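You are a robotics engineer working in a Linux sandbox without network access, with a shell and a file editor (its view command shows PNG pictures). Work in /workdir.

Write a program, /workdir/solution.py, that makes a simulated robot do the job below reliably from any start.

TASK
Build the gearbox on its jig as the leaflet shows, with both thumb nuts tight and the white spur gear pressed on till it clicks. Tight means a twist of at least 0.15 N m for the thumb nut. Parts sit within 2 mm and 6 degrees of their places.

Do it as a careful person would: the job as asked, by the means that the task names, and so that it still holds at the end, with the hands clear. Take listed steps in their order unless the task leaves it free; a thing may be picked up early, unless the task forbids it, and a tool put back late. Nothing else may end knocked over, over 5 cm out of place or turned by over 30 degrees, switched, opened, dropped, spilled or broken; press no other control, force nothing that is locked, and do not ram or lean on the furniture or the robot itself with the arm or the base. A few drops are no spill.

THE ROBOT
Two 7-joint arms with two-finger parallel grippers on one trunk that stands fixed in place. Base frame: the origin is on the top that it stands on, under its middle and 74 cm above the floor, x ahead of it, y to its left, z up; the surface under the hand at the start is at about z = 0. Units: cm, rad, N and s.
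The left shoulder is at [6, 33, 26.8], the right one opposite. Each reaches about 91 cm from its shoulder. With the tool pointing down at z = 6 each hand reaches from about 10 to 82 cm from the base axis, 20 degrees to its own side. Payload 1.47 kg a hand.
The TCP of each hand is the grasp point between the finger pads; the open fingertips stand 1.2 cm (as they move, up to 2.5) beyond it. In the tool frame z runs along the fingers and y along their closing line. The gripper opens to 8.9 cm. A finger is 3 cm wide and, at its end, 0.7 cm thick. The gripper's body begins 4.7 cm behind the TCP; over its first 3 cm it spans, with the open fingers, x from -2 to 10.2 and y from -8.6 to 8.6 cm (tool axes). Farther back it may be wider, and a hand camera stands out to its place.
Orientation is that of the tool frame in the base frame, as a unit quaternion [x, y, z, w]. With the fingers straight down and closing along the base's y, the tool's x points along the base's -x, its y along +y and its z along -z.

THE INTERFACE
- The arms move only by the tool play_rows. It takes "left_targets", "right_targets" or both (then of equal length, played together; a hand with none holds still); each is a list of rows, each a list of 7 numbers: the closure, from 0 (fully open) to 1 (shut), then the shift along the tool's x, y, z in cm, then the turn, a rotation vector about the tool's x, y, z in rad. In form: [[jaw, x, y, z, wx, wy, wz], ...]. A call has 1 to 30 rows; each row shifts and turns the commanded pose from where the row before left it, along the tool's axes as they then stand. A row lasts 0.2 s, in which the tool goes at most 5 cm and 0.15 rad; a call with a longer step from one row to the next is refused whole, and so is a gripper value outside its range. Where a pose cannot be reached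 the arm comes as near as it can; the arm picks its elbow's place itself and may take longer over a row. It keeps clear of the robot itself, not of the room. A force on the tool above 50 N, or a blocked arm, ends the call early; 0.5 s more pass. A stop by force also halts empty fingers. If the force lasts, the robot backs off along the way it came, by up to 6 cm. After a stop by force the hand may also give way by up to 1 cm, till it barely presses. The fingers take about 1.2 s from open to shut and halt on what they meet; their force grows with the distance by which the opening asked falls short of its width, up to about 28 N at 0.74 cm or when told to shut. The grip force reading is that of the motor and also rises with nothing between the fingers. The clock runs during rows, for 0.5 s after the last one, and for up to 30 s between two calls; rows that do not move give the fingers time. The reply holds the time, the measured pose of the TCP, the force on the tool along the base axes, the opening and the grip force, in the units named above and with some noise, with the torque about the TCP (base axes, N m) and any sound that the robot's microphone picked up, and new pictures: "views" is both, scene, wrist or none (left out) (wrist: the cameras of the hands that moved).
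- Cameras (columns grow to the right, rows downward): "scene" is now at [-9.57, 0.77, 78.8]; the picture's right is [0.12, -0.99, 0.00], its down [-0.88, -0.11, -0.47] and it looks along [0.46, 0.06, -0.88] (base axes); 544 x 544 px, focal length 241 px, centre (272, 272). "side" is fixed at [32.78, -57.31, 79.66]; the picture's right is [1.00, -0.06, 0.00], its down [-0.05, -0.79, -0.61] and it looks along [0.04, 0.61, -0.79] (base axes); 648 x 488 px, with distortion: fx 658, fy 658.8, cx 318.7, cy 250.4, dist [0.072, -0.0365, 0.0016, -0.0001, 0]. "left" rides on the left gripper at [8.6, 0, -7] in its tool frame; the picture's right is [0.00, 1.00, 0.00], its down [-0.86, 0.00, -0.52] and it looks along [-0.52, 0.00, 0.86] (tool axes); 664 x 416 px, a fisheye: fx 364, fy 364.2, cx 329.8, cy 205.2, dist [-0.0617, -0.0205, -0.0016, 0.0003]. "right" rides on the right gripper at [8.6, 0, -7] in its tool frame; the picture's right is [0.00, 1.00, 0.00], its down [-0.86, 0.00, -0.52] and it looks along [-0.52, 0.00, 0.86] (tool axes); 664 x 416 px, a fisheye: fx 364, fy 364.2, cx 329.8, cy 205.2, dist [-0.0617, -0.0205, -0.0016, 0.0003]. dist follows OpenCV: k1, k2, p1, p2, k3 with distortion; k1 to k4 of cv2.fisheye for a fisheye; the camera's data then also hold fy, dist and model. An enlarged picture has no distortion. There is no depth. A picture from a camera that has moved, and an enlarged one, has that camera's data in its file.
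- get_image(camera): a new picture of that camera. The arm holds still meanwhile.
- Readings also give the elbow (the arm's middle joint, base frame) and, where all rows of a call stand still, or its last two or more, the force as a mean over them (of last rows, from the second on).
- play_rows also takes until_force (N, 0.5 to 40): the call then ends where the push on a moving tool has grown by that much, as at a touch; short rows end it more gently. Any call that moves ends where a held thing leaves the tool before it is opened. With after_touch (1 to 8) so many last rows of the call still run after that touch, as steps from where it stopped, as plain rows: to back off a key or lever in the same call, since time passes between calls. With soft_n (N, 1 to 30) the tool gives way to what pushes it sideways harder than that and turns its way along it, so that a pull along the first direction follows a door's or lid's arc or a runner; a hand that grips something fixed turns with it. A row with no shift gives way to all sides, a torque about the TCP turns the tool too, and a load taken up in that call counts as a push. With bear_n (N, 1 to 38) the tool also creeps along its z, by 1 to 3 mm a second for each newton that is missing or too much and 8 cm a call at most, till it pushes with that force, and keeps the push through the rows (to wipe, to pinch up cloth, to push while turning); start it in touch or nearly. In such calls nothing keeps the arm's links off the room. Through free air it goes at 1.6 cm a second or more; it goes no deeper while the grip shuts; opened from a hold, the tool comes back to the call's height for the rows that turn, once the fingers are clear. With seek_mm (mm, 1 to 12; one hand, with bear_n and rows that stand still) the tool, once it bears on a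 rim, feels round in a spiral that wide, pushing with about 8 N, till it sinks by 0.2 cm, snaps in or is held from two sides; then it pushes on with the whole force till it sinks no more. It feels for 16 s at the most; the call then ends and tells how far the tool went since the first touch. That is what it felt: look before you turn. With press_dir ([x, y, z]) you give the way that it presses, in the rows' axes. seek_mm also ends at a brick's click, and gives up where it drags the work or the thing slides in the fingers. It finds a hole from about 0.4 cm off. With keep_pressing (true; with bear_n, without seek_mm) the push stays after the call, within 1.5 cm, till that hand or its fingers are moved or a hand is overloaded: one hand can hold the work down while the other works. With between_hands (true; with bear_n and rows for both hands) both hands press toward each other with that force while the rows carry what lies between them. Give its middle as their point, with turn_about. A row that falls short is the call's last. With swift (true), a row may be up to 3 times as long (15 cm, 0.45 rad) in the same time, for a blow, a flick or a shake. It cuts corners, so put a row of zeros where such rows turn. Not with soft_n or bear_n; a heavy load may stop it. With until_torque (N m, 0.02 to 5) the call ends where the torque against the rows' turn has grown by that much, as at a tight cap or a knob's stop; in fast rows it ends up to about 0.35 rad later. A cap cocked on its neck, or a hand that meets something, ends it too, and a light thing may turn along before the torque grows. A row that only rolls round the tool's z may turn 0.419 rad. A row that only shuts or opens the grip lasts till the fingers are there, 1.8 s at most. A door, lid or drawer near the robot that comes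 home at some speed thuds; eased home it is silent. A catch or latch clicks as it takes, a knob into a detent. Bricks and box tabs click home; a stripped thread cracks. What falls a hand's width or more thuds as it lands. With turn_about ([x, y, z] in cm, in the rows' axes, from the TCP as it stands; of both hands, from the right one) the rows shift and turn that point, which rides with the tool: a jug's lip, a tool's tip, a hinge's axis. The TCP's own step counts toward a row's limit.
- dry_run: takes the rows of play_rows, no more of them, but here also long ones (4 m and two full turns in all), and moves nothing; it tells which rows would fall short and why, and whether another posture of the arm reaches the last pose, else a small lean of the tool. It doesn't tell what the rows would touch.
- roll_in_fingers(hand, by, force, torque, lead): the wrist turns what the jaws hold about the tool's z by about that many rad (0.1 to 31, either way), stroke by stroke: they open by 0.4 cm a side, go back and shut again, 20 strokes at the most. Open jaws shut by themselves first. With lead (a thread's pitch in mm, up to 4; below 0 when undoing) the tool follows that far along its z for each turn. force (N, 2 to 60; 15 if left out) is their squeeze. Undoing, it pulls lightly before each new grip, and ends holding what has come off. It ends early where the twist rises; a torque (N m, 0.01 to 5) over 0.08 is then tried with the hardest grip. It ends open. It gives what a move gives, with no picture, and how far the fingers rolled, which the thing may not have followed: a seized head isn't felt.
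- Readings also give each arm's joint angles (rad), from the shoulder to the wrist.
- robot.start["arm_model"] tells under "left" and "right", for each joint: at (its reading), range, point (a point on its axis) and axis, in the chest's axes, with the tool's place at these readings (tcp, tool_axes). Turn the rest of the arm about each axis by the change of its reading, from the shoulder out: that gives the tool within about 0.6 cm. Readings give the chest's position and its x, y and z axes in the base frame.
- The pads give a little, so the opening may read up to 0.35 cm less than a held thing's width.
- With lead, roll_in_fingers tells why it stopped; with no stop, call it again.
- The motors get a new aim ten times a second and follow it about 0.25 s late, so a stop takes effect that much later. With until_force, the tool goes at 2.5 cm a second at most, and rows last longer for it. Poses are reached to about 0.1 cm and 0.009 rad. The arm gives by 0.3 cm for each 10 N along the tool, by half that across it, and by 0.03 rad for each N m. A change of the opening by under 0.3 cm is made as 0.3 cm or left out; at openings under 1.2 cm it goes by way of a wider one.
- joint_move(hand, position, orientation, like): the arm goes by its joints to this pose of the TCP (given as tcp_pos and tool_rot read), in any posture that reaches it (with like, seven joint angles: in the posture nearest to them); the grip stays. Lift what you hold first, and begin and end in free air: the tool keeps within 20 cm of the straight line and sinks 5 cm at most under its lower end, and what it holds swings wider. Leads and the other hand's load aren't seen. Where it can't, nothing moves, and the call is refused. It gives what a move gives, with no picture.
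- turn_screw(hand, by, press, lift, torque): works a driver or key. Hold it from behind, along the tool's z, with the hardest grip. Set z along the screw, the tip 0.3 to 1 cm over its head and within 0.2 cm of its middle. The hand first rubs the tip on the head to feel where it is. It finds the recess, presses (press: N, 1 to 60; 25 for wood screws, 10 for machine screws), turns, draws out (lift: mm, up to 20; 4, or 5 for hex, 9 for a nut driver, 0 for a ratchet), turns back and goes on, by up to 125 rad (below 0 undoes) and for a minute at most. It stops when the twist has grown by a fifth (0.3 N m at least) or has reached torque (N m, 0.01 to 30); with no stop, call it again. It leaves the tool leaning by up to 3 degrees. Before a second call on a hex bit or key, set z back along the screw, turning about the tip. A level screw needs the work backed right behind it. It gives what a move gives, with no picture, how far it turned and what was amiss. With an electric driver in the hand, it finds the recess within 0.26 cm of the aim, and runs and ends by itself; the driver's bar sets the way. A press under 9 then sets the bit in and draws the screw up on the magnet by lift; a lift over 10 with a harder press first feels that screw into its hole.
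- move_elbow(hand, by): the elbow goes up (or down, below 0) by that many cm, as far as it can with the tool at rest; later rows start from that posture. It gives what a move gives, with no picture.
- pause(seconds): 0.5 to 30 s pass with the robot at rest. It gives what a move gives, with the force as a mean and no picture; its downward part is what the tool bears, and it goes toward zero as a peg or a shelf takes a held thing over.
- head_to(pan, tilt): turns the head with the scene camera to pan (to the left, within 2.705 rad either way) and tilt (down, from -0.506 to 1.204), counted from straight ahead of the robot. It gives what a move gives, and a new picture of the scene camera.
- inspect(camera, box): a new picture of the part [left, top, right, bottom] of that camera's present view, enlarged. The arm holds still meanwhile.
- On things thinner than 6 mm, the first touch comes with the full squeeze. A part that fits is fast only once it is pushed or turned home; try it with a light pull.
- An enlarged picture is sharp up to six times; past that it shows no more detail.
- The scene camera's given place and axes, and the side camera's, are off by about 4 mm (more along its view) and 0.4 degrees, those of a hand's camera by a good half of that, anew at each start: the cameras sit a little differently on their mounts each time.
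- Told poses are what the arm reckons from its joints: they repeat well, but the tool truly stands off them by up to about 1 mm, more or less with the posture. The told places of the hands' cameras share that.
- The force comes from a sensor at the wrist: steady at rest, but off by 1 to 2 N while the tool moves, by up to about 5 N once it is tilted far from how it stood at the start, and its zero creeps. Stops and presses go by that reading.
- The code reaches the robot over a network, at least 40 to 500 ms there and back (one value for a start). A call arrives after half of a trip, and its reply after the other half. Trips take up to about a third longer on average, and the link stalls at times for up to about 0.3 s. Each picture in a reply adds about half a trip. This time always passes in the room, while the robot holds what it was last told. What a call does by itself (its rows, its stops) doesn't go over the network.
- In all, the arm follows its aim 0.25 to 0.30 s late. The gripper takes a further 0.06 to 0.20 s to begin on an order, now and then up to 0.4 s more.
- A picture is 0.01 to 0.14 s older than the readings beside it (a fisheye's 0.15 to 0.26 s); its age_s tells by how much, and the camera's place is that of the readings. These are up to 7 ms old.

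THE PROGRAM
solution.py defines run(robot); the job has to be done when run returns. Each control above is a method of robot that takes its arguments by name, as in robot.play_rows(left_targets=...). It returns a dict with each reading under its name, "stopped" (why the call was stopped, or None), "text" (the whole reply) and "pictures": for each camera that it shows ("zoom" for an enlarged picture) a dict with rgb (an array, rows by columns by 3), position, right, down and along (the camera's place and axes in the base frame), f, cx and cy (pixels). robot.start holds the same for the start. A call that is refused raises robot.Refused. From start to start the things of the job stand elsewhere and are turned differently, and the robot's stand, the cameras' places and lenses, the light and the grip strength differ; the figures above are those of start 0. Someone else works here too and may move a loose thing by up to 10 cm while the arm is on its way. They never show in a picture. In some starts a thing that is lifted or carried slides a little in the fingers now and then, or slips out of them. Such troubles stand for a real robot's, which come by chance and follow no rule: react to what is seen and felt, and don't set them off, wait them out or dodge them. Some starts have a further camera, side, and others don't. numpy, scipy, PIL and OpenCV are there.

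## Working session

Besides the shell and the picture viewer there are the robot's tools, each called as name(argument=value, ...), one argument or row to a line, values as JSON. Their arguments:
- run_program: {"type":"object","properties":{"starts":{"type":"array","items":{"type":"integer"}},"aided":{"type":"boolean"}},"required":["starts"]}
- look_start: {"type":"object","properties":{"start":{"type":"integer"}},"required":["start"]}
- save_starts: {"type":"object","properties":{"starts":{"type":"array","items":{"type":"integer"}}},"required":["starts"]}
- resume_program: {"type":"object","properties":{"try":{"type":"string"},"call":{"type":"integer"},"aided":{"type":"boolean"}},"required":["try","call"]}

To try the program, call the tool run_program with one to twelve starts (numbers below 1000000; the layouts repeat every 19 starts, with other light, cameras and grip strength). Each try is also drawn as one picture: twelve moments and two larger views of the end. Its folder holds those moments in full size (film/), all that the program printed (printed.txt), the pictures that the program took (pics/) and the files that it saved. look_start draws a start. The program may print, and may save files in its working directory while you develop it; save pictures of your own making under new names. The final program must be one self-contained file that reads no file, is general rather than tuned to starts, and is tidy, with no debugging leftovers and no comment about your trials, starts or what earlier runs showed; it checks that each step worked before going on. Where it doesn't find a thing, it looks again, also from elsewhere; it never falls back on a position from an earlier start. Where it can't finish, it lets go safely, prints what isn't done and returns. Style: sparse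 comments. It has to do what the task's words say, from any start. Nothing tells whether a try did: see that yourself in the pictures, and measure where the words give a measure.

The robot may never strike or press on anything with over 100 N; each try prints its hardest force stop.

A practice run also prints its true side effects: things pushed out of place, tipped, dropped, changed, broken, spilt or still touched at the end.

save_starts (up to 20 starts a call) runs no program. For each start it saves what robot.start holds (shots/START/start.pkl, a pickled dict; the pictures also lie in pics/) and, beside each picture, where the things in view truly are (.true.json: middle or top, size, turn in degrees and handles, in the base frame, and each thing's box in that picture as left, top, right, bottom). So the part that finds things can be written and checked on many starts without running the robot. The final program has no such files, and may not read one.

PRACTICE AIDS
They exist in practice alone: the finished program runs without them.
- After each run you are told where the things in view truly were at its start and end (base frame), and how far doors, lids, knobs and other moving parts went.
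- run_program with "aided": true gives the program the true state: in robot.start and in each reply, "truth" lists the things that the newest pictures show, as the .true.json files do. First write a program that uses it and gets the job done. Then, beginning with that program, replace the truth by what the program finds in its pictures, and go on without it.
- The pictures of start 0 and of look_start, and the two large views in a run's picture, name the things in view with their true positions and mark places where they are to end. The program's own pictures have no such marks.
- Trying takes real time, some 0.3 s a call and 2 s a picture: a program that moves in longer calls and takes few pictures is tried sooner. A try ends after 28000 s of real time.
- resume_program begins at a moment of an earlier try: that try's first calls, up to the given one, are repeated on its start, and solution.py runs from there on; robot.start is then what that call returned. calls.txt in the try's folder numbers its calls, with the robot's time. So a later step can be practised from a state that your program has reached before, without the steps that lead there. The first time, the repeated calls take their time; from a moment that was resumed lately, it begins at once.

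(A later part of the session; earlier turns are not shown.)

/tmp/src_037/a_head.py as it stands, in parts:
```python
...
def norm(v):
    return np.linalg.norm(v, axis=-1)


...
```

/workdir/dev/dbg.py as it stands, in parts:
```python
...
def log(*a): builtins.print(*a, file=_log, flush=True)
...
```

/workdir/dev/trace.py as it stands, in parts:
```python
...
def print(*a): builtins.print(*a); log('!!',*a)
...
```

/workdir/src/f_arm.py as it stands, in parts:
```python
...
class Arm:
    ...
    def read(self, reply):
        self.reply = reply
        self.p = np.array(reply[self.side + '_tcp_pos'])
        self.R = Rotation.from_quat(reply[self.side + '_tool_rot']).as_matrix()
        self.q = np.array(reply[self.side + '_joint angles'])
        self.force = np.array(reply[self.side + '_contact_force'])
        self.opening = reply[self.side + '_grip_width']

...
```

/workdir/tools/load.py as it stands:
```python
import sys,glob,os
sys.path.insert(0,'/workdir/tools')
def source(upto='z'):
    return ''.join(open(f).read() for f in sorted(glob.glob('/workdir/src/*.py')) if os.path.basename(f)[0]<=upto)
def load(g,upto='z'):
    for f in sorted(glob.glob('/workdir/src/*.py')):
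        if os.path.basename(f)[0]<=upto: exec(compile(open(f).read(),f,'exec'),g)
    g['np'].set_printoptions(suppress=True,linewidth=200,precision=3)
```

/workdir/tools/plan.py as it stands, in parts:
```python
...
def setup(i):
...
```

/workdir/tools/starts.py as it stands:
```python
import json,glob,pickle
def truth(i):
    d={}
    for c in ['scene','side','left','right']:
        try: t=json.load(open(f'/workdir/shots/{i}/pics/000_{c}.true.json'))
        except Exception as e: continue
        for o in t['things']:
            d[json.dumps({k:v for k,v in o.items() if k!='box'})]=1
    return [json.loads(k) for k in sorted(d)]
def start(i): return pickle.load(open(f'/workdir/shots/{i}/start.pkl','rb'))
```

View /workdir/view/a.png

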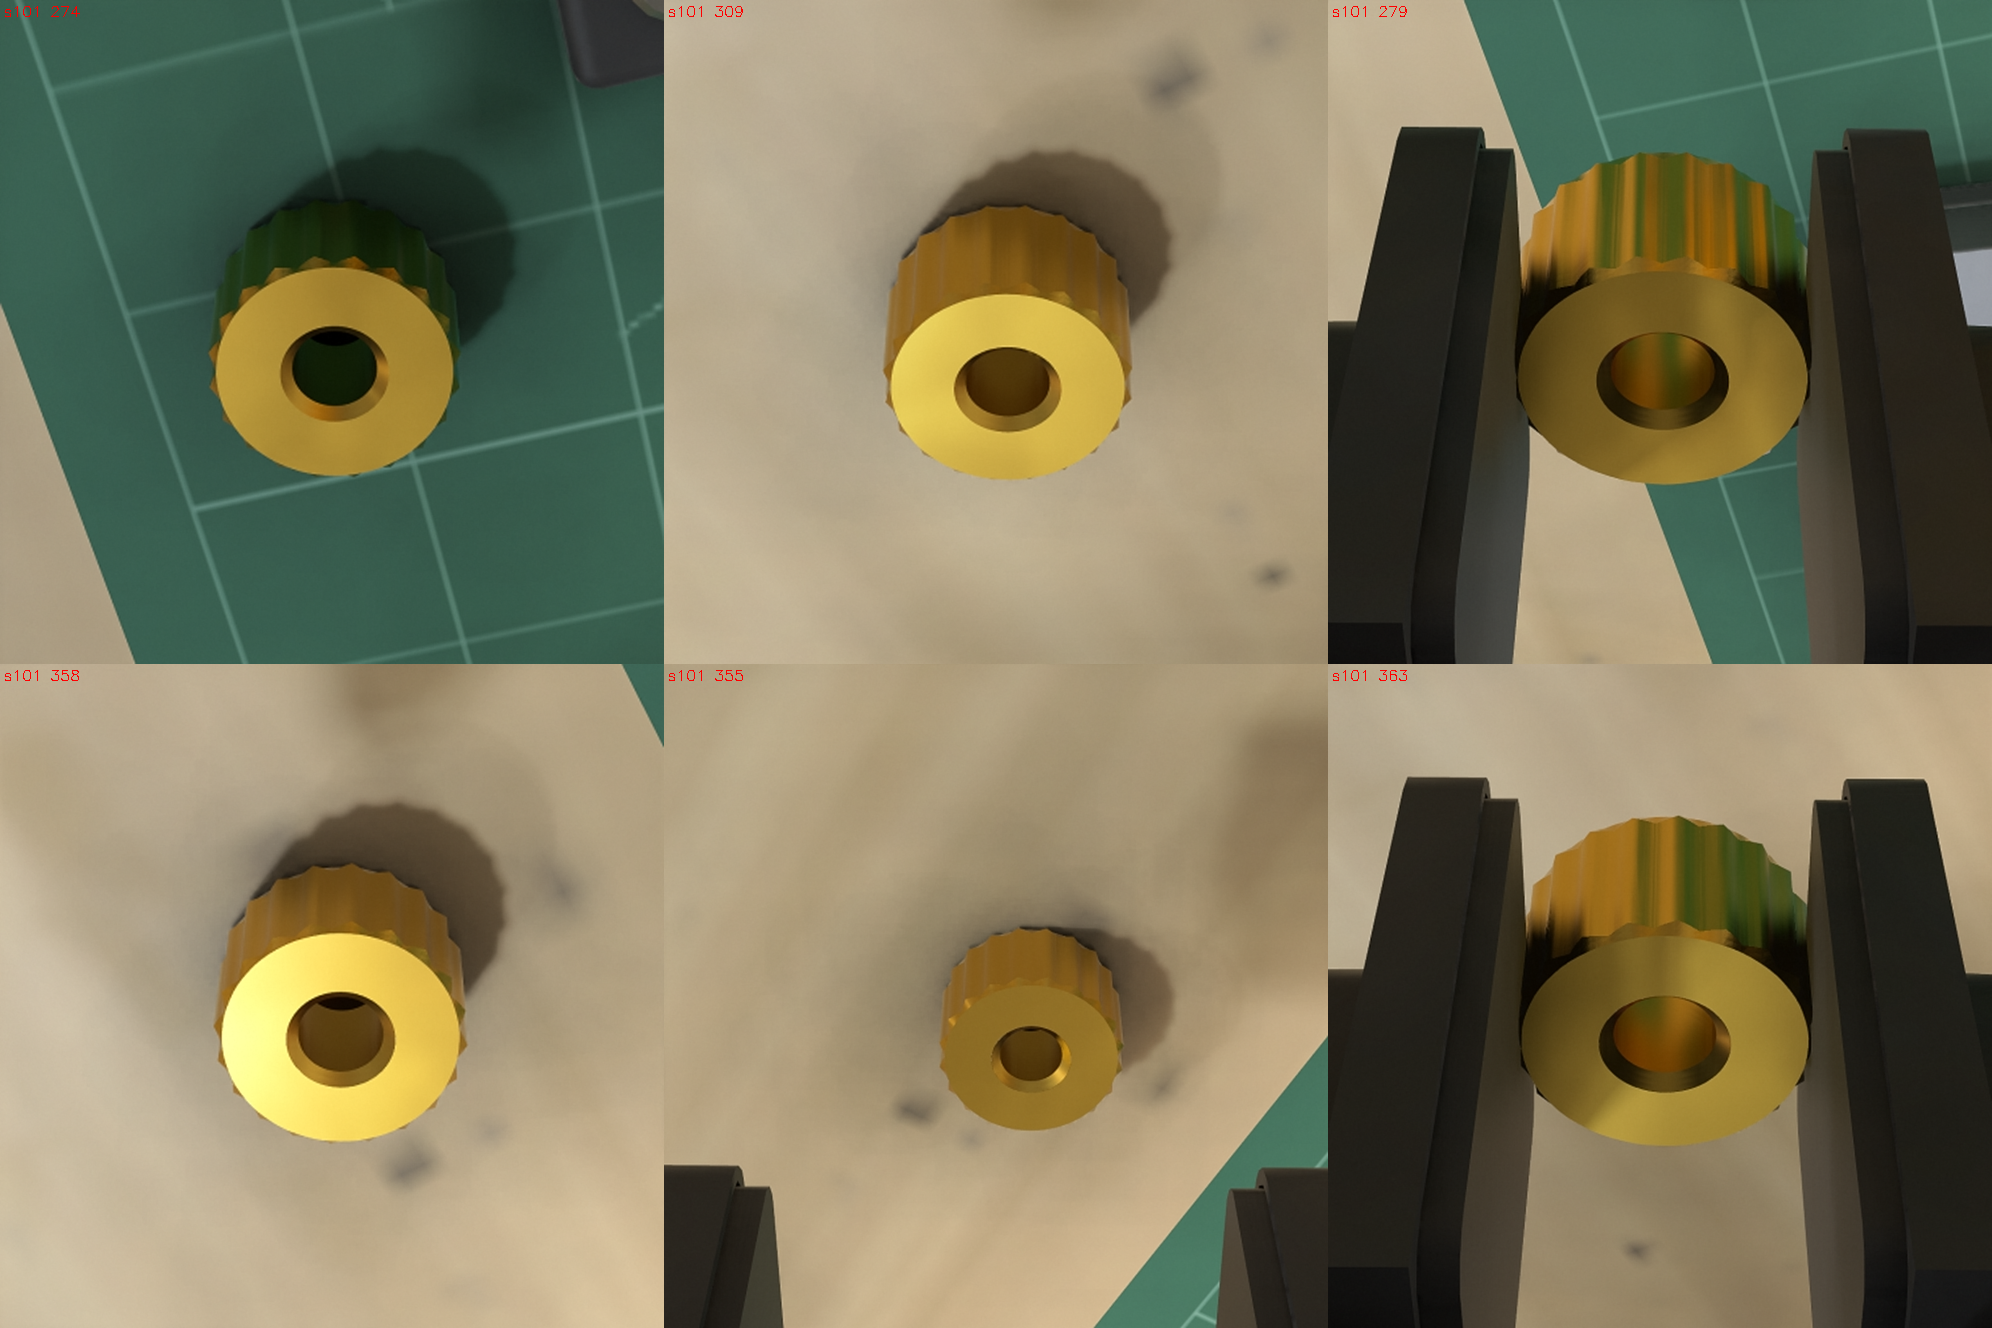

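```bash
cd /workdir; cat src/g_bench.py; grep -n "^def \|^class " src/e_vision.py; sed -n '/^def locate/,$p' src/e_vision.py; sed -n 284,300p src/i_job.py
```

```text
# ---------------------------------------------------------------- what is on the bench

KIT = {BLOCK: 1, BOARD: 1, PLATE: 1, IDLER: 1, OUTPUT: 1, SPUR: 1, BEARING: 6, NUT: 2, INPUT: 1}
# Scores from which a thing counts as possibly and as surely seen from afar, and as seen from close by.
MAYBE = {BLOCK: 1.0, BOARD: 1.0, PLATE: 0.7, IDLER: 0.3, OUTPUT: 0.25, SPUR: 0.6, BEARING: 0.6, NUT: 0.8, INPUT: 0.5}
SURELY = {BLOCK: 0, BOARD: 0, PLATE: 1.0, IDLER: 0.55, OUTPUT: 0.5, SPUR: 0.78, BEARING: 0.95, NUT: 1.05, INPUT: 0.66}
CLOSE = {PLATE: 0.6, IDLER: 0.5, OUTPUT: 0.5, SPUR: 0.53, BEARING: 0.58, NUT: 0.66, INPUT: 0.47}
EXAMINED = 2.0
# Places on the jig that look like a loose part: its yellow block, and the grey label.
LOOKALIKES = {PLATE: [[0, y, 2.45] for y in (-2, 0, 2)], INPUT: [[-3.2, 3.6, 0.8]]}


def solids_of(things):
    return np.vstack([NOTHING] + [t.solids() for t in things])


class Bench:
    def __init__(self):
        self.room, self.leaflets, self.jig, self.built = [], [], None, []
        self.leads = {kind: [] for kind in KIT}
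        self.mistaken = []
        self.spots = self.unseen = None

    def fixed(self):
        return np.vstack([MAST, KEEP_OUT, BENCH, *self.room, solids_of(self.leaflets), solids_of([self.jig] if self.jig else [])])

    def solids(self):
        return np.r_[HEAD, self.fixed(), solids_of(self.built)]

    def cover(self):
        return np.r_[MAST, solids_of([self.jig] + self.built)]

    def plausible(self, thing):
        """Whether a loose part can be where it seems to be."""
        return (thing.sunk(np.r_[BENCH, self.cover()]) < 0.35
                and all(t.kind is not thing.kind or norm(t.middle - thing.middle) > 1 for t in self.built))

    def wanted(self, kind):
        return KIT[kind] - sum(t.kind is kind for t in self.built)

    def loose(self):
        return [t for kind, leads in self.leads.items() for t in leads[:self.wanted(kind)]]

    def parts(self, but=None):
        """The loose parts of the gearbox that were surely seen."""
        return [t for t in self.loose() if t is not but and t.kind in CLOSE and t.score > SURELY[t.kind]]

    def missing(self):
        return [kind for kind, leads in self.leads.items()
                if SURELY[kind] and sum(t.score > SURELY[kind] for t in leads) < self.wanted(kind)]

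    def clutter(self, near, reach, but=None, margin=0.0):
        """The solids within reach of a point."""
        solids = np.r_[self.solids(), grown(solids_of(t for t in self.loose() if t is not but), margin)]
        return solids[[distance(near, s[None]) < reach for s in solids]]

    def support(self, near, reach):
        """The highest place at which a thing may lie near a point."""
        tops = [t.solids()[:2, [2, 5]].sum(1).max() for t in [self.jig] + self.built
                if distance(near * [1, 1, 0] + Z, t.solids()) < reach + 5 * (t is not self.jig)]
        return max(tops + [1.5])

    def forget(self, lead):
        self.leads[lead.kind] = [t for t in self.leads[lead.kind] if t is not lead]

    def remember(self, thing):
        """Notes a thing seen from close by, in place of what was guessed of it."""
        known = thing.levelled().shifted(0)
        known.score = EXAMINED
        self.leads[thing.kind] = [known] + [t for t in self.leads[thing.kind] if norm(t.middle - thing.middle) > 1.9]
        return known

    def set_out(self, jig):
        """Marks out the work area: the jig is screwed to the bench, in a corner of the room."""
        self.jig = jig
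        self.room = [wall(jig.p + 56.5 * Y, -Y), wall(jig.p + 44 * X, -X)]
        spots = jig.p * [1, 1, 0] + [[x, y, 0.6] for x in np.arange(-32.0, 37, 2) for y in np.arange(-42.0, 43, 2)]
        self.spots = spots[(distance(spots, np.r_[MAST, BASES]) > 0.8) & (spots[:, 0] > -4)]
        self.unseen = np.ones(len(self.spots), bool)

    def rest(self, thing, eye):
        """Slides a thing along the line of sight to where it lies on what is there."""
        below = [self.jig] + self.built + [t for t in self.loose() if not t.kind.round and t.kind is not thing.kind]
        solids, ray = np.r_[BENCH, solids_of(below)], (eye - thing.middle) / (eye - thing.middle)[2]
        low = thing.shifted((thing.kind.depth(thing.R) - thing.middle[2]) * ray)
        balls = low.balls()
        for up in np.arange(0, 7 if thing.kind.round else 1.5, 0.1) if thing.kind not in (BLOCK, BOARD) else ():
            if (distance(balls[:, :3] + up * ray, solids) - balls[:, 3]).min() > -0.25:
                return low.shifted((up + 0.2 * (up > 0)) * ray)
        return low

    def absorb(self, view, any_way_up):
        """Renews the leads in all that an overhead picture shows."""
        cover = np.r_[MAST, solids_of(self.leaflets)]

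        def shown(points):
            u, v = np.clip(view.project(points).astype(int), 0, view.size - 1).T
            return view.sees(points, np.r_[cover, solids_of(self.built)]) & view.covered[v, u]

        for kind, old in self.leads.items():
            if not self.wanted(kind):
                self.leads[kind] = []
                continue
            known = [t for t in self.built + self.mistaken if t.kind is kind]
            known += [Thing(kind, self.jig.p + self.jig.R @ place - kind.middle) for place in LOOKALIKES.get(kind, ())]
            new = []
            for upset in (False, True):
                new += [self.rest(t.levelled(), view.eye) for t in scout(kind, view, cover, self.loose(), upset)
                        if t.score > MAYBE[kind] and not any(view.lines_up(t, k, 1.3 if kind.round else 2.5) for k in known)]
                kept = [t for t in old if not shown(t.middle + 0.5 * kind.size * heading(np.arange(6.0))).all()
                        or t.score == EXAMINED and any(view.lines_up(t, n, 0.5) for n in new)]
                kept += [Thing(kind, t.p, t.R, SURELY[kind]) for t in old if t.score > SURELY[kind] > 0]
                self.leads[kind] = []
                for thing in sorted(kept + new, key=lambda t: -t.score):
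                    if not any(view.lines_up(thing, t, 1.5) for t in self.leads[kind]):
                        self.leads[kind].append(thing)
                if not any_way_up or kind not in self.missing():
                    break
        self.unseen &= ~shown(self.spots) & ~hidden(self.spots, np.array([0, self.jig.p[1], 80]), solids_of(self.leaflets))

    def over(self, thing, within):
        """Loose parts that the thing would meet if it were lifted."""
        balls = np.vstack([thing.balls() + [0, 0, up, 0] for up in np.arange(0.5, 6, 0.5)])
        return [t for t in self.parts(thing) if (distance(balls[:, :3], t.solids()) - balls[:, 3]).min() < within]

    def free_spots(self, near):
        """Bare places on the bench, the handiest first."""
        spots = self.spots[~self.unseen & (np.abs(self.spots - self.jig.p) < [20, 26, 9]).all(1)]
        room = distance(spots, np.r_[MAST, BASES, solids_of([self.jig] + self.leaflets + self.loose())])
        cost = 0.04 * norm(spots - near) - np.minimum(room, 7) + 0.4 * np.maximum(14 - distance(spots, np.r_[MAST, BASES]), 0)
        return spots[np.argsort(cost)[:12]] * [1, 1, 0]
8:def ramp(v, low, high):
12:def smoothed(image, sigma):
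16:def sample(image, uv):
21:def doubled(t):
27:class View:
114:def weights(view, edges, paint):
119:def distinct(along, weight):
124:def scores(thing, views, grain, shifts, turns, spins, cover=NOTHING):
147:def climb(thing, views, spread, grains, cover=NOTHING, axes=np.eye(3), tries=160):
171:def guesses(kind, views, point, radius, attitudes, heights=(0.0,), keep=6):
221:def settle(thing, views, spread, cover=NOTHING, axes=np.eye(3), reaches=(0.12, 0.08, 0.05, 0.04), calibrate=None):
275:def overhead(views, low, high, scale):
295:def hints(kind, view, cover, fallen):
314:def scout(kind, view, cover, others=(), upset=False):
338:def refine(thing, views, cover, spread=(0.15,) * 6, axes=np.eye(3)):
342:def rated(thing, view, cover):
349:def sharpen(thing, views, cover):
360:def locate(lead, view, radius, heights, cover):
def locate(lead, view, radius, heights, cover):
    """The best match for a thing near where it was thought to be."""

    def merit(thing):
        edge_on = (kind is SPUR) * max(0.35 - abs(thing.axis @ unit(thing.middle - view.eye)), 0)
        return thing.score - 0.7 * (max(thing.sunk(cover) - 0.15, 0) + edge_on)

    kind, views = lead.kind, [view]
    axes = frame(lead.middle - view.eye, X) if kind.round else np.eye(3)
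    spread = [0.15, 0.15, 0.4, 0.15, 0.15, 0.15] if kind.round else [0.15, 0.15, 0.15, 0.05, 0.08, 0.03]
    found, tilts = [lead], np.round([R[2, 2] for R in kind.attitudes], 2)
    for tilt in np.unique(tilts):
        found += guesses(kind, views, lead.middle, radius, np.array(kind.attitudes)[tilts == tilt], heights, 3)
    found = [climb(t, views, spread, kind.grain * np.array([1, 1, 0.8, 0.7]), cover, axes, 100) for t in found]
    found = [refine(t, views, cover, spread, axes) for t in sorted(found, key=merit)[-10:]]
    best = max(found, key=merit)
    widest = best.p + best.R @ kind.solids[kind.solids[:, 3].argmax(), :3]
    over = rot(PI * best.R[:, 1])
    found += [refine(t, views, cover, spread, axes) for t in (best, best.carried(widest - over @ widest, over))]
    found = [sharpen(t, views, cover) for t in found if merit(t) > merit(best) - 0.15]
    best = max(found, key=lambda t: merit(t) + 0.03 * t.axis[2])
    return Thing(kind, best.p, best.R, merit(best))
            swing = rot(np.cross(thing.axis, seen.axis)) if kind.round else seen.R @ thing.R.T
            grasp = grasp.moved(seen.middle + swing @ (grasp.p - thing.middle), swing @ grasp.R)
            bench.forget(thing)
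            thing = bench.remember(seen)
            if norm(rotvec(swing)) < 0.25 and grasp.room(kind, bench.clutter(thing.middle, kind.size + 14, thing)) > -0.05:
                return self.close_on(arm, thing, grasp)
        raise Trouble('no steady view of the %s' % kind.name)

    def close_on(self, arm, thing, grasp):
        kind, high, high_R = thing.kind, arm.aim.copy(), arm.aim_R.copy()
        radius, height, _ = HOLDS[kind][grasp.hold]
        rows = arm.rows_to([(grasp.near, 0.5), (grasp.p - 2.4 * grasp.R[:, 2], 0.5), (grasp.p, 0.15)], grasp.R)
        arm.play(rows, until_force=4.5)
        if norm(arm.p - grasp.p) < (0.15 if arm.reply['stopped'] else 0.35):
            arm.grip(0)
            if abs(arm.opening - 2 * radius + 0.1) < 0.3:
                arm.held = arm.taken = centred(thing.relative(arm.p, arm.R), height)
```

```bash
cd /workdir; cat tools/plan.py; cat tools/build.sh; cat dev/drop.py; python3 - <<'E'
import glob,re
out=[]
for f in sorted(glob.glob('runs/0[23]*/log.txt')):
    L=open(f).read().split('\n')
    cur=None;goal=None;last=None
    for l in L:
        if 'MOUNT' in l: cur=l
        if cur and 'nut' in cur:
            m=re.search(r'line_up: goal \[\s*([-\d.]+)\s+([-\d.]+)\s+([-\d.]+)',l)
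            if m: goal=float(m.group(3))
            m=re.search(r'\[\d+\] t\d+ .*?\[\s*([-\d.]+)\s+([-\d.]+)\s+([-\d.]+)\s*\]',l)
            if m: last=float(m.group(3))
            if 'insert: True' in l: out.append(round(last-goal,2))
print(sorted(out))
E
```

```text
import sys,os,time,pickle; sys.path.insert(0,'/workdir/tools')
from load import load; load(globals())
from starts import truth,start
NAMES={'gearbox bearing':BEARING,'output gear':OUTPUT,'idler gear':IDLER,'input gear':INPUT,'top plate':PLATE,'thumb nut':NUT,'spur gear':SPUR,'gear block':BLOCK,'bearing board':BOARD}
class R_:
    Refused=KeyError
def setup(i):
    r=R_(); r.start=start(i); job=Job(r); b=job.bench
    J=pickle.load(open('/workdir/dev/jigs.pkl','rb'))
    b.set_out(Thing(JIG,[*J[i%19],0])); b.unseen[:]=False
    b.leaflets=[Thing(LEAFLET,b.jig.p+[21,y,0]) for y in (0,-64)]
    for a in job.arms:
        a.q=a.parked.copy(); a.p,a.R=a.kin.pose(a.q); a.stowed=True; a.jig=b.jig
    for o in truth(i):
        k=NAMES.get(o['name'])
        if k and norm(np.array(o['centre'])-b.jig.p)<50:
            R=rot((np.radians(o['yaw'])+PI/2)*Z); t=Thing(k,np.array(o['centre'])-R@k.middle,R,2.0); t.tilt=o['tilt']
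            if k in (BLOCK,BOARD): t.p[2]=0
            t.p[2]=max(t.p[2],0)
            if all(norm(t.middle-u.middle)>0.5 for u in b.leads[k]): b.leads[k].append(t)
    job.arm=job.arms[0]
    return job
#!/bin/bash
# build.sh [final | extra files]
cd /workdir
if [ "$1" = final ]; then cat src/*.py > solution.py; else cat src/*.py dev/dbg.py dev/trace.py "$@" > solution.py; fi
python3 -m pyflakes solution.py 2>/dev/null | head; python3 -c "
import time; t=time.time(); s=open('/workdir/solution.py').read().replace(\"open('log.txt', 'w')\",'None'); exec(s); print('ok',len(s.split(chr(10))),'lines %.1fs'%(time.time()-t))"
LIMIT=2400
_insert=Job.insert
PLAN={}
def insert_(job,arm,step):
    b=job.bench; todo=PLAN.get(step[0])
    if todo and arm.hold==0 and tilt_of(-arm.held.axis)<0.9:
        where=todo.pop(0); rng=np.random.default_rng(len(todo)+int(b.jig.p[0]*7+b.jig.p[1]+99))
        for _ in range(20):
            p={'block':b.leads[BLOCK][0].middle,'board':b.leads[BOARD][0].middle,'jig':b.jig.p,'mid':(b.leads[BLOCK][0].middle+b.jig.p)/2,'wood':b.jig.p+[-13,-6*np.sign(b.jig.p[1]),0]}[where]*[1,1,0]+rng.uniform(-1,1,3)*[2.5,4,0]
            hand=arm.hand(); opts=[(0,above(arm,hand,p+8*Z,R),R,()) for R in [rot(a*Z)@arm.R for a in np.arange(8)*PI/4]]
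            q=arm.choose(opts,hand)[1]
            if q is not None: break
        arm.travel(q); t=arm.held.carried(arm.p,arm.R); arm.held=None; log('DROP',where,_t(t))
        arm.jaw=max(0,1-(arm.opening+1.2)/FULL_OPENING); arm.play([[arm.jaw,0.4,0.2,0,0,0,0]]*3+[[arm.jaw,-0.4,-0.2,0,0,0,0]]*3); arm.grip(0)
        raise Lost(t)
    return _insert(job,arm,step)
Job.insert=insert_
def _run(robot):
    global STEPS
    exec(DROPS,globals())
    job=Job(robot); job.stow(); job.find_jig()
    for arm in job.by_nearness(job.bench.jig.p):
        with suppress(Trouble): job.use(arm)
    job.survey(any_way_up=False)
    for step in STEPS:
        for _ in range(24):
            try:
                if not (job.begun is step and job.make_good(step)): job.mount(step)
                break
            except (Trouble, robot.Refused) as trouble:
                print('%s: %s' % (describe(step), trouble)); job.recover(trouble)
[-0.01, 0.49, 0.56, 0.58, 0.58, 0.58, 0.58, 0.58, 0.59, 0.59, 0.59, 0.6, 0.6, 0.6, 0.6, 0.61, 0.61, 0.62, 0.62, 0.62, 0.62, 0.62, 0.62, 0.62, 0.63, 0.63, 0.63, 0.63, 0.63, 0.63, 0.64, 0.64, 0.64, 0.64, 0.64, 0.64, 0.64, 0.64, 0.64, 0.65, 0.65, 0.65, 0.65, 0.65, 0.65, 0.66, 0.67, 0.67, 0.67, 0.67, 56.66, 56.82, 56.84, 56.86, 56.93, 56.93, 56.94, 56.97, 57.03, 57.08]
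```

```bash
cd /workdir; sed -n 338,359p src/e_vision.py; grep -n "def centred" -A12 src/*.py; cat tools/ed.py; cat dev/trace.py | head -80
```

```text
def refine(thing, views, cover, spread=(0.15,) * 6, axes=np.eye(3)):
    return climb(thing, views, spread, thing.kind.grain * np.array([1, 1, 0.8, 0.7, 0.6, 0.5, 0.4, 0.4]), cover, axes)


def rated(thing, view, cover):
    """The thing, with a score from 0 to 1 for how surely the picture shows it just so."""
    still = np.zeros((1, 3))
    match = scores(thing, [view], 0.4 * thing.kind.grain, still, still, np.zeros(1), cover)[0]
    return Thing(thing.kind, thing.p, thing.R, (thing.score + match) / 2)


def sharpen(thing, views, cover):
    """Fits a thing to all pictures, then closely to the last: the arm stands a little differently for each."""
    ray, depth = frame(thing.middle - views[-1].eye, X), 0.3
    if len(views) > 1:
        thing, depth = refine(refine(thing, views, cover), views[-1:], cover, [0.12, 0.12] + [0.02] * 4, ray), 0.05
    thing = settle(thing, views[-1:], [0.15, 0.15, depth] + [0.1] * 3, cover, ray, (0.14, 0.1, 0.07, 0.05, 0.04))
    if thing.kind in (BEARING, NUT) and thing.axis[2] < 0:
        thing = thing.shifted(0, PI * thing.R[:, 0])
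    return rated(thing, views[-1], cover)


src/f_arm.py:24:def centred(held, height):
src/f_arm.py-25-    """A part in the tool frame, once the fingers have closed on it at some height on its axis."""
src/f_arm.py-26-    R = frame(held.axis * [1, 0, 1], held.R[:, 0] if held.kind.round else held.R[:, 0] * Y)
src/f_arm.py-27-    return Thing(held.kind, (held.p + height * held.axis) * [1, 0, 1] - height * R[:, 2], R)
src/f_arm.py-28-
src/f_arm.py-29-
src/f_arm.py-30-class Arm:
src/f_arm.py-31-    def __init__(self, robot, side, world):
src/f_arm.py-32-        self.robot, self.side, self.world = robot, side, world
src/f_arm.py-33-        self.kin = Kinematics(robot.start['arm_model'][side], np.array(robot.start['chest position']))
src/f_arm.py-34-        self.lens = robot.start['pictures'][side]
src/f_arm.py-35-        self.mount = np.zeros(6)
src/f_arm.py-36-        self.jig = self.held = self.taken = self.hold = None
import glob
def sub(k,a,b):
    f=glob.glob('/workdir/src/%s_*.py'%k)[0] if len(k)==1 else k
    s=open(f).read(); assert s.count(a)==1,(f,a[:60],s.count(a)); open(f,'w').write(s.replace(a,b))
def fn(k,name,new):
    """replace a function or method by name"""
    import re
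    f=glob.glob('/workdir/src/%s_*.py'%k)[0]; L=open(f).read().split('\n')
    new=new.strip('\n'); ind=len(new)-len(new.lstrip(' ')) if new else None
    I=[i for i,l in enumerate(L) if re.match(r' *(def|class) %s[(:]'%name,l) and (ind is None or len(l)-len(l.lstrip(' '))==ind)]; assert len(I)==1,(name,I)
    i=I[0]; ind=len(L[i])-len(L[i].lstrip(' ')); j=i+1
    while j<len(L) and (not L[j].strip() or len(L[j])-len(L[j].lstrip(' '))>ind): j+=1
    if new:
        while not L[j-1].strip(): j-=1
    L[i:j]=new.split('\n') if new else []
    open(f,'w').write('\n'.join(L))

# ---- tracing, development only
def _t(t): return '%s%s t%.0f s%.2f'%(t.kind.name[:5],np.round(t.middle,2),np.degrees(tilt_of(t.axis)),t.score) if isinstance(t,Thing) else str(t)
def _wrap(owner,name,show,pre=None):
    f=owner[name] if isinstance(owner,dict) else getattr(owner,name)
    def g(*a,**k):
        t0=time.time()
        if pre: SPY.tag=pre(*a,**k); log('> '+SPY.tag)
        r=f(*a,**k); s=show and show(r,*a,**k)
        if s: log(' %s: %s (%.1fs)'%(name,s,time.time()-t0))
        return r
    owner.__setitem__(name,g) if isinstance(owner,dict) else setattr(owner,name,g)
def _true(t):
    T=[o for o in SPY.truth if t.kind.name in o['name'] and 'board' not in o['name']]
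    if not T: return ''
    o=min(T,key=lambda o:norm(o['centre']-t.middle)); return ' TRUE d%s t%s'%(np.round(t.middle-o['centre'],2),o['tilt'])
def _save(view,things):
    pickle.dump([(t.kind.name,t.p,t.R,t.score) for t in things]+[(view.eye,view.axes,view.blockers)],open('f%04d_%d.pkl'%(SPY.n,len(SPY.__dict__.setdefault('fits',[]))),'wb')); SPY.fits.append(0)
G_=globals()
_wrap(G_,'locate',lambda r,k,v,*a:_save(v,[r]) or _t(r)+_true(r))
_wrap(G_,'sharpen',lambda r,t,v,c:len(v)>1 and (_save(v[-1],[r]) or _t(r)+_true(r)))
_wrap(G_,'plan_grasp',lambda r,a,t,*x,**k:'%s %.2f '%(a.side,r[0])+('hold %d open %.1f direct %d pitch %.2f tilt %.2f'%(r[2].hold,r[2].opening,r[2].direct,np.arccos(np.clip(-r[2].R[:,2]@t.axis,-1,1)),tilt_of(-r[2].R[:,2])) if r[2] else ''))
_wrap(Bench,'absorb',lambda r,b,v,*a:' '.join('%s[%s]'%(k.name[:5],' '.join('%.0f,%.0f,%.1f:%.2f'%(*t.middle,t.score) for t in L[:b.wanted(k)+1])) for k,L in b.leads.items())+' unseen %d'%b.unseen.sum())
_wrap(Job,'find_jig',lambda r,j:_t(j.bench.jig)+str([_t(l) for l in j.bench.leaflets]))
_wrap(Job,'use',lambda r,j,a:not a.__dict__.get('told') and (a.__dict__.update(told=1) or '%s %s %s mount %s'%(a.side,np.round(a.jig.p,3),np.round(rotvec(a.jig.R)*100,2),np.round(a.mount*[1,1,1,100,100,100],2))+str(np.round(a.jig.shares,2))))
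_wrap(Job,'survey',lambda r,j,**k:'err %s'%j.scene_error,lambda *a,**k:'survey')
_wrap(Job,'glance',None,lambda j,p,*a,**k:'glance %s'%p)
_wrap(Job,'mount',lambda *a:'DONE',lambda j,s:'MOUNT '+describe(s))
_wrap(Job,'take',None,lambda j,l,s:'take '+_t(l))
_wrap(Job,'close_on',None,lambda j,a,t,g:'close %s'%g.p)
_wrap(Job,'drag',lambda *a:'dragged',lambda j,t:'drag '+_t(t))
_wrap(Job,'put_down',None,lambda j,a:'put_down')
_wrap(Job,'insert',lambda r,*a:str(r),lambda j,a,s:'insert '+s[0].name)
_wrap(Job,'check_hold',lambda v,j,a,*x:_save(v,[a.held.carried(a.p,a.R)]) or 'in tool %s axis %s s%.2f'%(a.held.p,np.round(a.held.axis,3),a.held.score)+_true(a.held.carried(a.p,a.R)))
_wrap(Job,'assembly',lambda r,j,a,v:'d %s yaw %.4f'%(r.p-a.jig.p,rotvec(r.R@a.jig.R.T)[2]))
_wrap(Job,'line_up',lambda r,*a:'goal %s'%r[0])
_wrap(Job,'height_on_seat',lambda r,*a:'%.2f'%r+' '+_t(G_['_rated'])+_true(G_['_rated']),lambda j,a,s,*x:'in_place '+s[0].name)
_wrap(Job,'make_good',lambda r,*a:str(r),lambda j,s:'make_good')
_wrap(Job,'mesh',lambda r,j,a,p,R:'felt %s'%(r-p))
_wrap(G_,'rated',lambda r,*a:G_.update(_rated=r))
_wrap(Job,'recover',None,lambda j,t:'recover')
for n_ in('press_bearing','press_spur','tighten'): _wrap(Job,n_,lambda r,*a:str(r))
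_run=run
def print(*a): builtins.print(*a); log('!!',*a)
def run(robot):
    global SPY
    SPY=Spy(robot); t0=time.time()
    try: _run(SPY)
    except BaseException: log(traceback.format_exc()); builtins.print(traceback.format_exc()[-400:])
    log('real %.0f'%(time.time()-t0))
_wrap(Job,'search_near',None,lambda j,t:'search_near '+_t(t))
_after=Arm.after
def after_(s,r):
    if r['time']>G_.get('LIMIT',2300): raise SystemError('too long')
    return _after(s,r)
Arm.after=after_
```

```bash
cd /workdir; W=250 tools/lg 039_start117 252 464 | cut -c1-250 | grep -v "jm r\|jm l" | head -150
```

```text
> MOUNT input gear
> survey
 pic159 pic160 pic161 pic162 pic163 pic164 pic165 pic166 pic167 pic168 absorb: gear [16,-19,0.6:1.46 32,-38,0.6:1.22] beari[20,22,0.6:1.47 19,-20,0.6:1.11] top p[33,-0,0.4:1.48] idler[] outpu[] spur [12,-17,2.2:1.16 26,-37,2.5:0.68] beari[15,22,1.6:1
 survey: err [0.46 -0.2 -0.]
> take input[0.64 -30.21 1.19] t90 s0.69
 plan_grasp: right inf
 plan_grasp: left inf
 pic171 locate: input[3.16 -34.41 -0.45] t103 s0.39 TRUE d[-10.14 -39.71 -1.85] t65
 pic173 locate: input[-0.47 -34.38 1.35] t91 s0.44 TRUE d[-13.77 -39.68 -0.05] t65
> glance [0.64 -30.21 1.19]
 pic176 absorb: gear [16,-19,0.6:1.46 32,-38,0.6:1.22] beari[20,22,0.6:1.47 19,-20,0.6:1.11] top p[33,-0,0.4:1.48] idler[] outpu[] spur [12,-17,2.2:1.16 1,-33,1.6:0.69] beari[15,22,1.6:1.32 19,24,1.6:1.32 24,25,1.6:1.29] thumb[33,12,0.7:1.33 31,30,0.
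!! input gear: the input gear is not where it was
> recover
 [177] t394 r [-9.48 -20.09 16.46] f [0.3 -0.1 0.2] w 1.76 
> MOUNT input gear
> take input[22.06 -33.89 1.19] t90 s0.68
 plan_grasp: right 4.06 hold 0 open 2.2 direct 1 pitch 0.60 tilt 0.97
 plan_grasp: left 4.06 hold 0 open 2.2 direct 1 pitch 0.60 tilt 0.97
 pic182 locate: input[21.56 -32.94 3.51] t65 s0.31 TRUE d[8.26 -38.24 2.11] t65
> glance [22.06 -33.89 1.19]
 pic184 absorb: gear [16,-19,0.6:1.46] beari[20,22,0.6:1.47 19,-20,0.6:1.11] top p[33,-0,0.4:1.48] idler[] outpu[] spur [12,-17,2.2:1.16 1,-33,1.6:0.69] beari[15,22,1.6:1.32 19,24,1.6:1.32 24,25,1.6:1.29] thumb[33,12,0.7:1.33 31,30,0.6:1.26] input[34
!! input gear: the input gear is not where it was
> recover
 [185] t425 r [25.37 -28.17 18.95] f [0.2 0.3 0.4] w 1.76 
> MOUNT input gear
> survey
 pic188 pic189 pic190 pic191 pic192 pic193 pic194 pic195 pic196 pic197 absorb: gear [16,-19,0.6:1.46 32,-39,0.6:1.10] beari[20,22,0.6:1.47 19,-20,0.6:1.11] top p[33,-0,0.5:1.48] idler[] outpu[] spur [12,-17,2.0:1.16 1,-33,1.6:0.69] beari[15,22,1.6:1.
 survey: err [0.46 -0.2 -0.]
> take input[34.48 -34.33 1.19] t90 s0.66
 plan_grasp: right 3.85 hold 0 open 2.2 direct 1 pitch 0.60 tilt 0.97
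 plan_grasp: left 8.00 hold 0 open 2.2 direct 0 pitch 1.60 tilt 0.32
 pic200 locate: input[32.19 -36.06 2.17] t57 s0.34 TRUE d[18.89 -41.36 0.77] t65
 pic202 locate: input[33.66 -38.11 2.66] t121 s0.34 TRUE d[20.36 -43.41 1.26] t65
> glance [34.48 -34.33 1.19]
 pic204 absorb: gear [16,-19,0.6:1.46] beari[20,22,0.6:1.47 19,-20,0.6:1.11] top p[33,-0,0.5:1.48] idler[] outpu[] spur [12,-17,2.0:1.16 1,-33,1.6:0.69] beari[15,22,1.6:1.32 19,24,1.6:1.32 24,25,1.6:1.29] thumb[32,12,0.7:1.34 31,30,0.6:1.26] input[44
!! input gear: the input gear is not where it was
> recover
 [205] t492 r [36.17 -40.74 18.85] f [0. 0.4 0.4] w 1.76 
> MOUNT input gear
> take input[44.2 -22.09 1.19] t90 s0.69
 plan_grasp: right 11.91 hold 1 open 3.8 direct 0 pitch 1.60 tilt 0.26
 plan_grasp: left 12.63 hold 1 open 3.8 direct 0 pitch 1.60 tilt 0.26
 pic207 locate: input[43.95 -19.38 0.68] t61 s0.34 TRUE d[30.65 -24.68 -0.72] t65
 pic211 locate: input[45.82 -21.36 0.86] t67 s0.35 TRUE d[32.52 -26.66 -0.54] t65
> glance [44.2 -22.09 1.19]
 pic213 absorb: gear [16,-19,0.6:1.46 32,-38,0.6:1.11] beari[20,22,0.6:1.47 32,-36,0.6:1.21] top p[33,-0,0.5:1.48] idler[] outpu[] spur [12,-17,2.0:1.16 1,-33,1.6:0.69] beari[15,22,1.6:1.32 19,24,1.6:1.32 24,25,1.6:1.29] thumb[32,12,0.7:1.34 31,30,0.
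!! input gear: the input gear is not where it was
> recover
 [214] t527 r [40.92 -16.42 18.9] f [0.7 0.3 0.2] w 1.76 
> MOUNT input gear
> take input[42.66 -45.76 1.19] t90 s0.68
 plan_grasp: right inf
 plan_grasp: left inf
 pic216 locate: input[42.4 -45.26 4.22] t130 s0.47 TRUE d[29.1 -50.56 2.82] t65
 pic220 locate: input[42.79 -46.35 1.93] t85 s0.33 TRUE d[29.49 -51.65 0.53] t65
> glance [42.66 -45.76 1.19]
 pic222 absorb: gear [16,-19,0.6:1.46] beari[20,22,0.6:1.47 19,-20,0.6:1.11] top p[33,-0,0.5:1.48] idler[] outpu[] spur [12,-17,2.0:1.16 1,-33,1.6:0.69] beari[15,22,1.6:1.32 19,24,1.6:1.32 24,25,1.6:1.29] thumb[32,12,0.7:1.34 31,30,0.6:1.26] input[31
!! input gear: the input gear is not where it was
> recover
 [223] t560 r [41. -52.09 18.89] f [0.4 0.2 0.1] w 1.76 
> MOUNT input gear
> survey
 pic226 pic227 pic228 pic229 pic230 pic231 pic232 pic233 pic234 pic235 absorb: gear [16,-19,0.6:1.46 32,-39,0.6:1.18] beari[20,22,0.6:1.47 19,-20,0.6:1.11] top p[33,-0,0.4:1.48] idler[] outpu[] spur [12,-17,2.2:1.16 1,-33,1.6:0.69] beari[15,22,1.6:1.
 survey: err [0.46 -0.2 -0.]
 pic238 locate: input[32.57 -41.36 3.79] t68 s0.42 TRUE d[19.27 -46.66 2.39] t65
 pic240 locate: input[32.16 -39.89 2.14] t56 s0.38 TRUE d[18.86 -45.19 0.74] t65
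 pic243 locate: input[1.81 28.1 2.64] t35 s0.24 TRUE d[-11.49 22.8 1.24] t65
> glance [19.1 -2.86 0.6]
 pic245 absorb: gear [16,-19,0.6:1.46 32,-39,0.6:1.18] beari[20,22,0.6:1.47 19,-20,0.6:1.11] top p[33,-0,0.4:1.48] idler[] outpu[] spur [12,-16,2.2:1.08 1,-33,1.6:0.69] beari[15,22,1.6:1.32 19,24,1.6:1.32 24,25,1.6:1.29] thumb[33,12,0.7:1.31 31,30,0.
> take input[13.8 4.86 1.19] t90 s0.71
 plan_grasp: right 6.97 hold 0 open 2.2 direct 0 pitch 1.60 tilt 0.06
 plan_grasp: left 7.24 hold 0 open 2.2 direct 0 pitch 1.60 tilt 0.06
 pic247 locate: input[13.38 5.23 1.39] t66 s0.60 TRUE d[0.08 -0.07 -0.01] t65
 plan_grasp: right 4.03 hold 0 open 2.2 direct 1 pitch 0.20 tilt 0.99
 plan_grasp: left 4.05 hold 0 open 2.2 direct 1 pitch 0.40 tilt 0.78
 [248] t662 r [15. 4.11 10.4] f [0.4 0.3 0.4] w 2.18 
 pic259 sharpen: input[13.34 5.27 1.39] t66 s0.56 TRUE d[0.04 -0.03 -0.01] t65
> close [11.29 6.66 3.49]
 [260] t692 r [11.17 6.63 3.52] f [0.1 0.4 0.2] w 2.18 {uf4.5}
 [261] t694 r [11.17 6.63 3.52] f [0.2 0.3 0.1] w 0.77 
 [262] t697 r [11.34 6.64 6.49] f [0.2 0.4 -0.3] w 0.77 {uf12}
 [263] t699 r [11.28 6.62 10.34] f [0.2 0.4 -0.5] w 0.77 
> insert input gear
 pic264 check_hold: in tool [0.07 -0.02 5.82] axis [-0.19 0.01 -0.98] s0.56 TRUE d[0.03 0.04 0.06] t65
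 [274] t734 r [20.55 4.74 10.26] f [0.3 0.1 -0.2] w 0.77 {uf5}
 pic275 check_hold: in tool [0.07 0.01 5.78] axis [-0.18 -0. -0.98] s0.64 TRUE d[0.15 -0. 0.07] t1
 assembly: d [0.01 0.06 0.] yaw 0.0008
 line_up: goal [20.52 4.84 8.2]
 [276] t736 r [20.56 4.94 9.75] f [0.6 0.6 0.1] w 0.77 {uf5}
 [277] t739 r [20.47 5.02 8.9] f [0. 0.3 1.2] w 0.77 {uf3} STOP14
 [278] t740 pause r [20.48 5.03 8.9] f [0.1 0. 0.7] w 0.77 {seconds: 0.6}
 [279] t744 r [20.61 4.84 8.29] f [0.1 0.3 0.5] w 0.77 {bear_n: 2.5}
 mesh: felt [0.08 0.02 0.08]
 insert: True
 [280] t746 r [20.61 4.83 8.29] f [0.2 0.3 0.2] w 1.76 
 [281] t747 r [20.64 4.77 9.84] f [0.2 0.3 0.1] w 1.76 
 [282] t748 r [20.62 4.77 12.42] f [0.1 0.6 0.4] w 1.76 
> in_place input gear
 pic283 assembly: d [0.02 0.08 0.01] yaw 0.0010
 height_on_seat: 0.02 input[19.51 4.61 5.09] t0 s0.74 TRUE d[0.01 0.01 -0.01] t0
 mount: DONE
> MOUNT top plate
```

```bash
cd /workdir; python3 - <<'E'
exec(open('tools/plan.py').read())
import collections
D=collections.defaultdict(list)
for i in range(19):
    job=setup(i)
    for k,L in job.bench.leads.items():
        for t in L: D[k.name].append(round(float(norm((t.middle-job.bench.jig.p)[:2])),0))
for k,v in D.items(): print(k,sorted(v)[-8:])
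E
```

```text
gear block [20.0, 20.0, 21.0, 22.0, 23.0, 23.0, 25.0, 25.0]
bearing board [21.0, 21.0, 22.0, 23.0, 24.0, 25.0, 25.0, 25.0]
top plate [14.0, 14.0, 14.0, 15.0, 15.0, 16.0, 16.0, 30.0]
idler gear [18.0, 18.0, 19.0, 19.0, 22.0, 24.0, 30.0, 34.0]
output gear [18.0, 19.0, 22.0, 24.0, 26.0, 26.0, 32.0, 33.0]
spur gear [20.0, 27.0, 28.0, 29.0, 29.0, 31.0, 31.0, 31.0]
bearing [28.0, 28.0, 28.0, 28.0, 29.0, 29.0, 29.0, 30.0]
thumb nut [29.0, 31.0, 31.0, 32.0, 32.0, 33.0, 35.0, 35.0]
input gear [19.0, 21.0, 22.0, 26.0, 26.0, 29.0, 32.0, 32.0]
```

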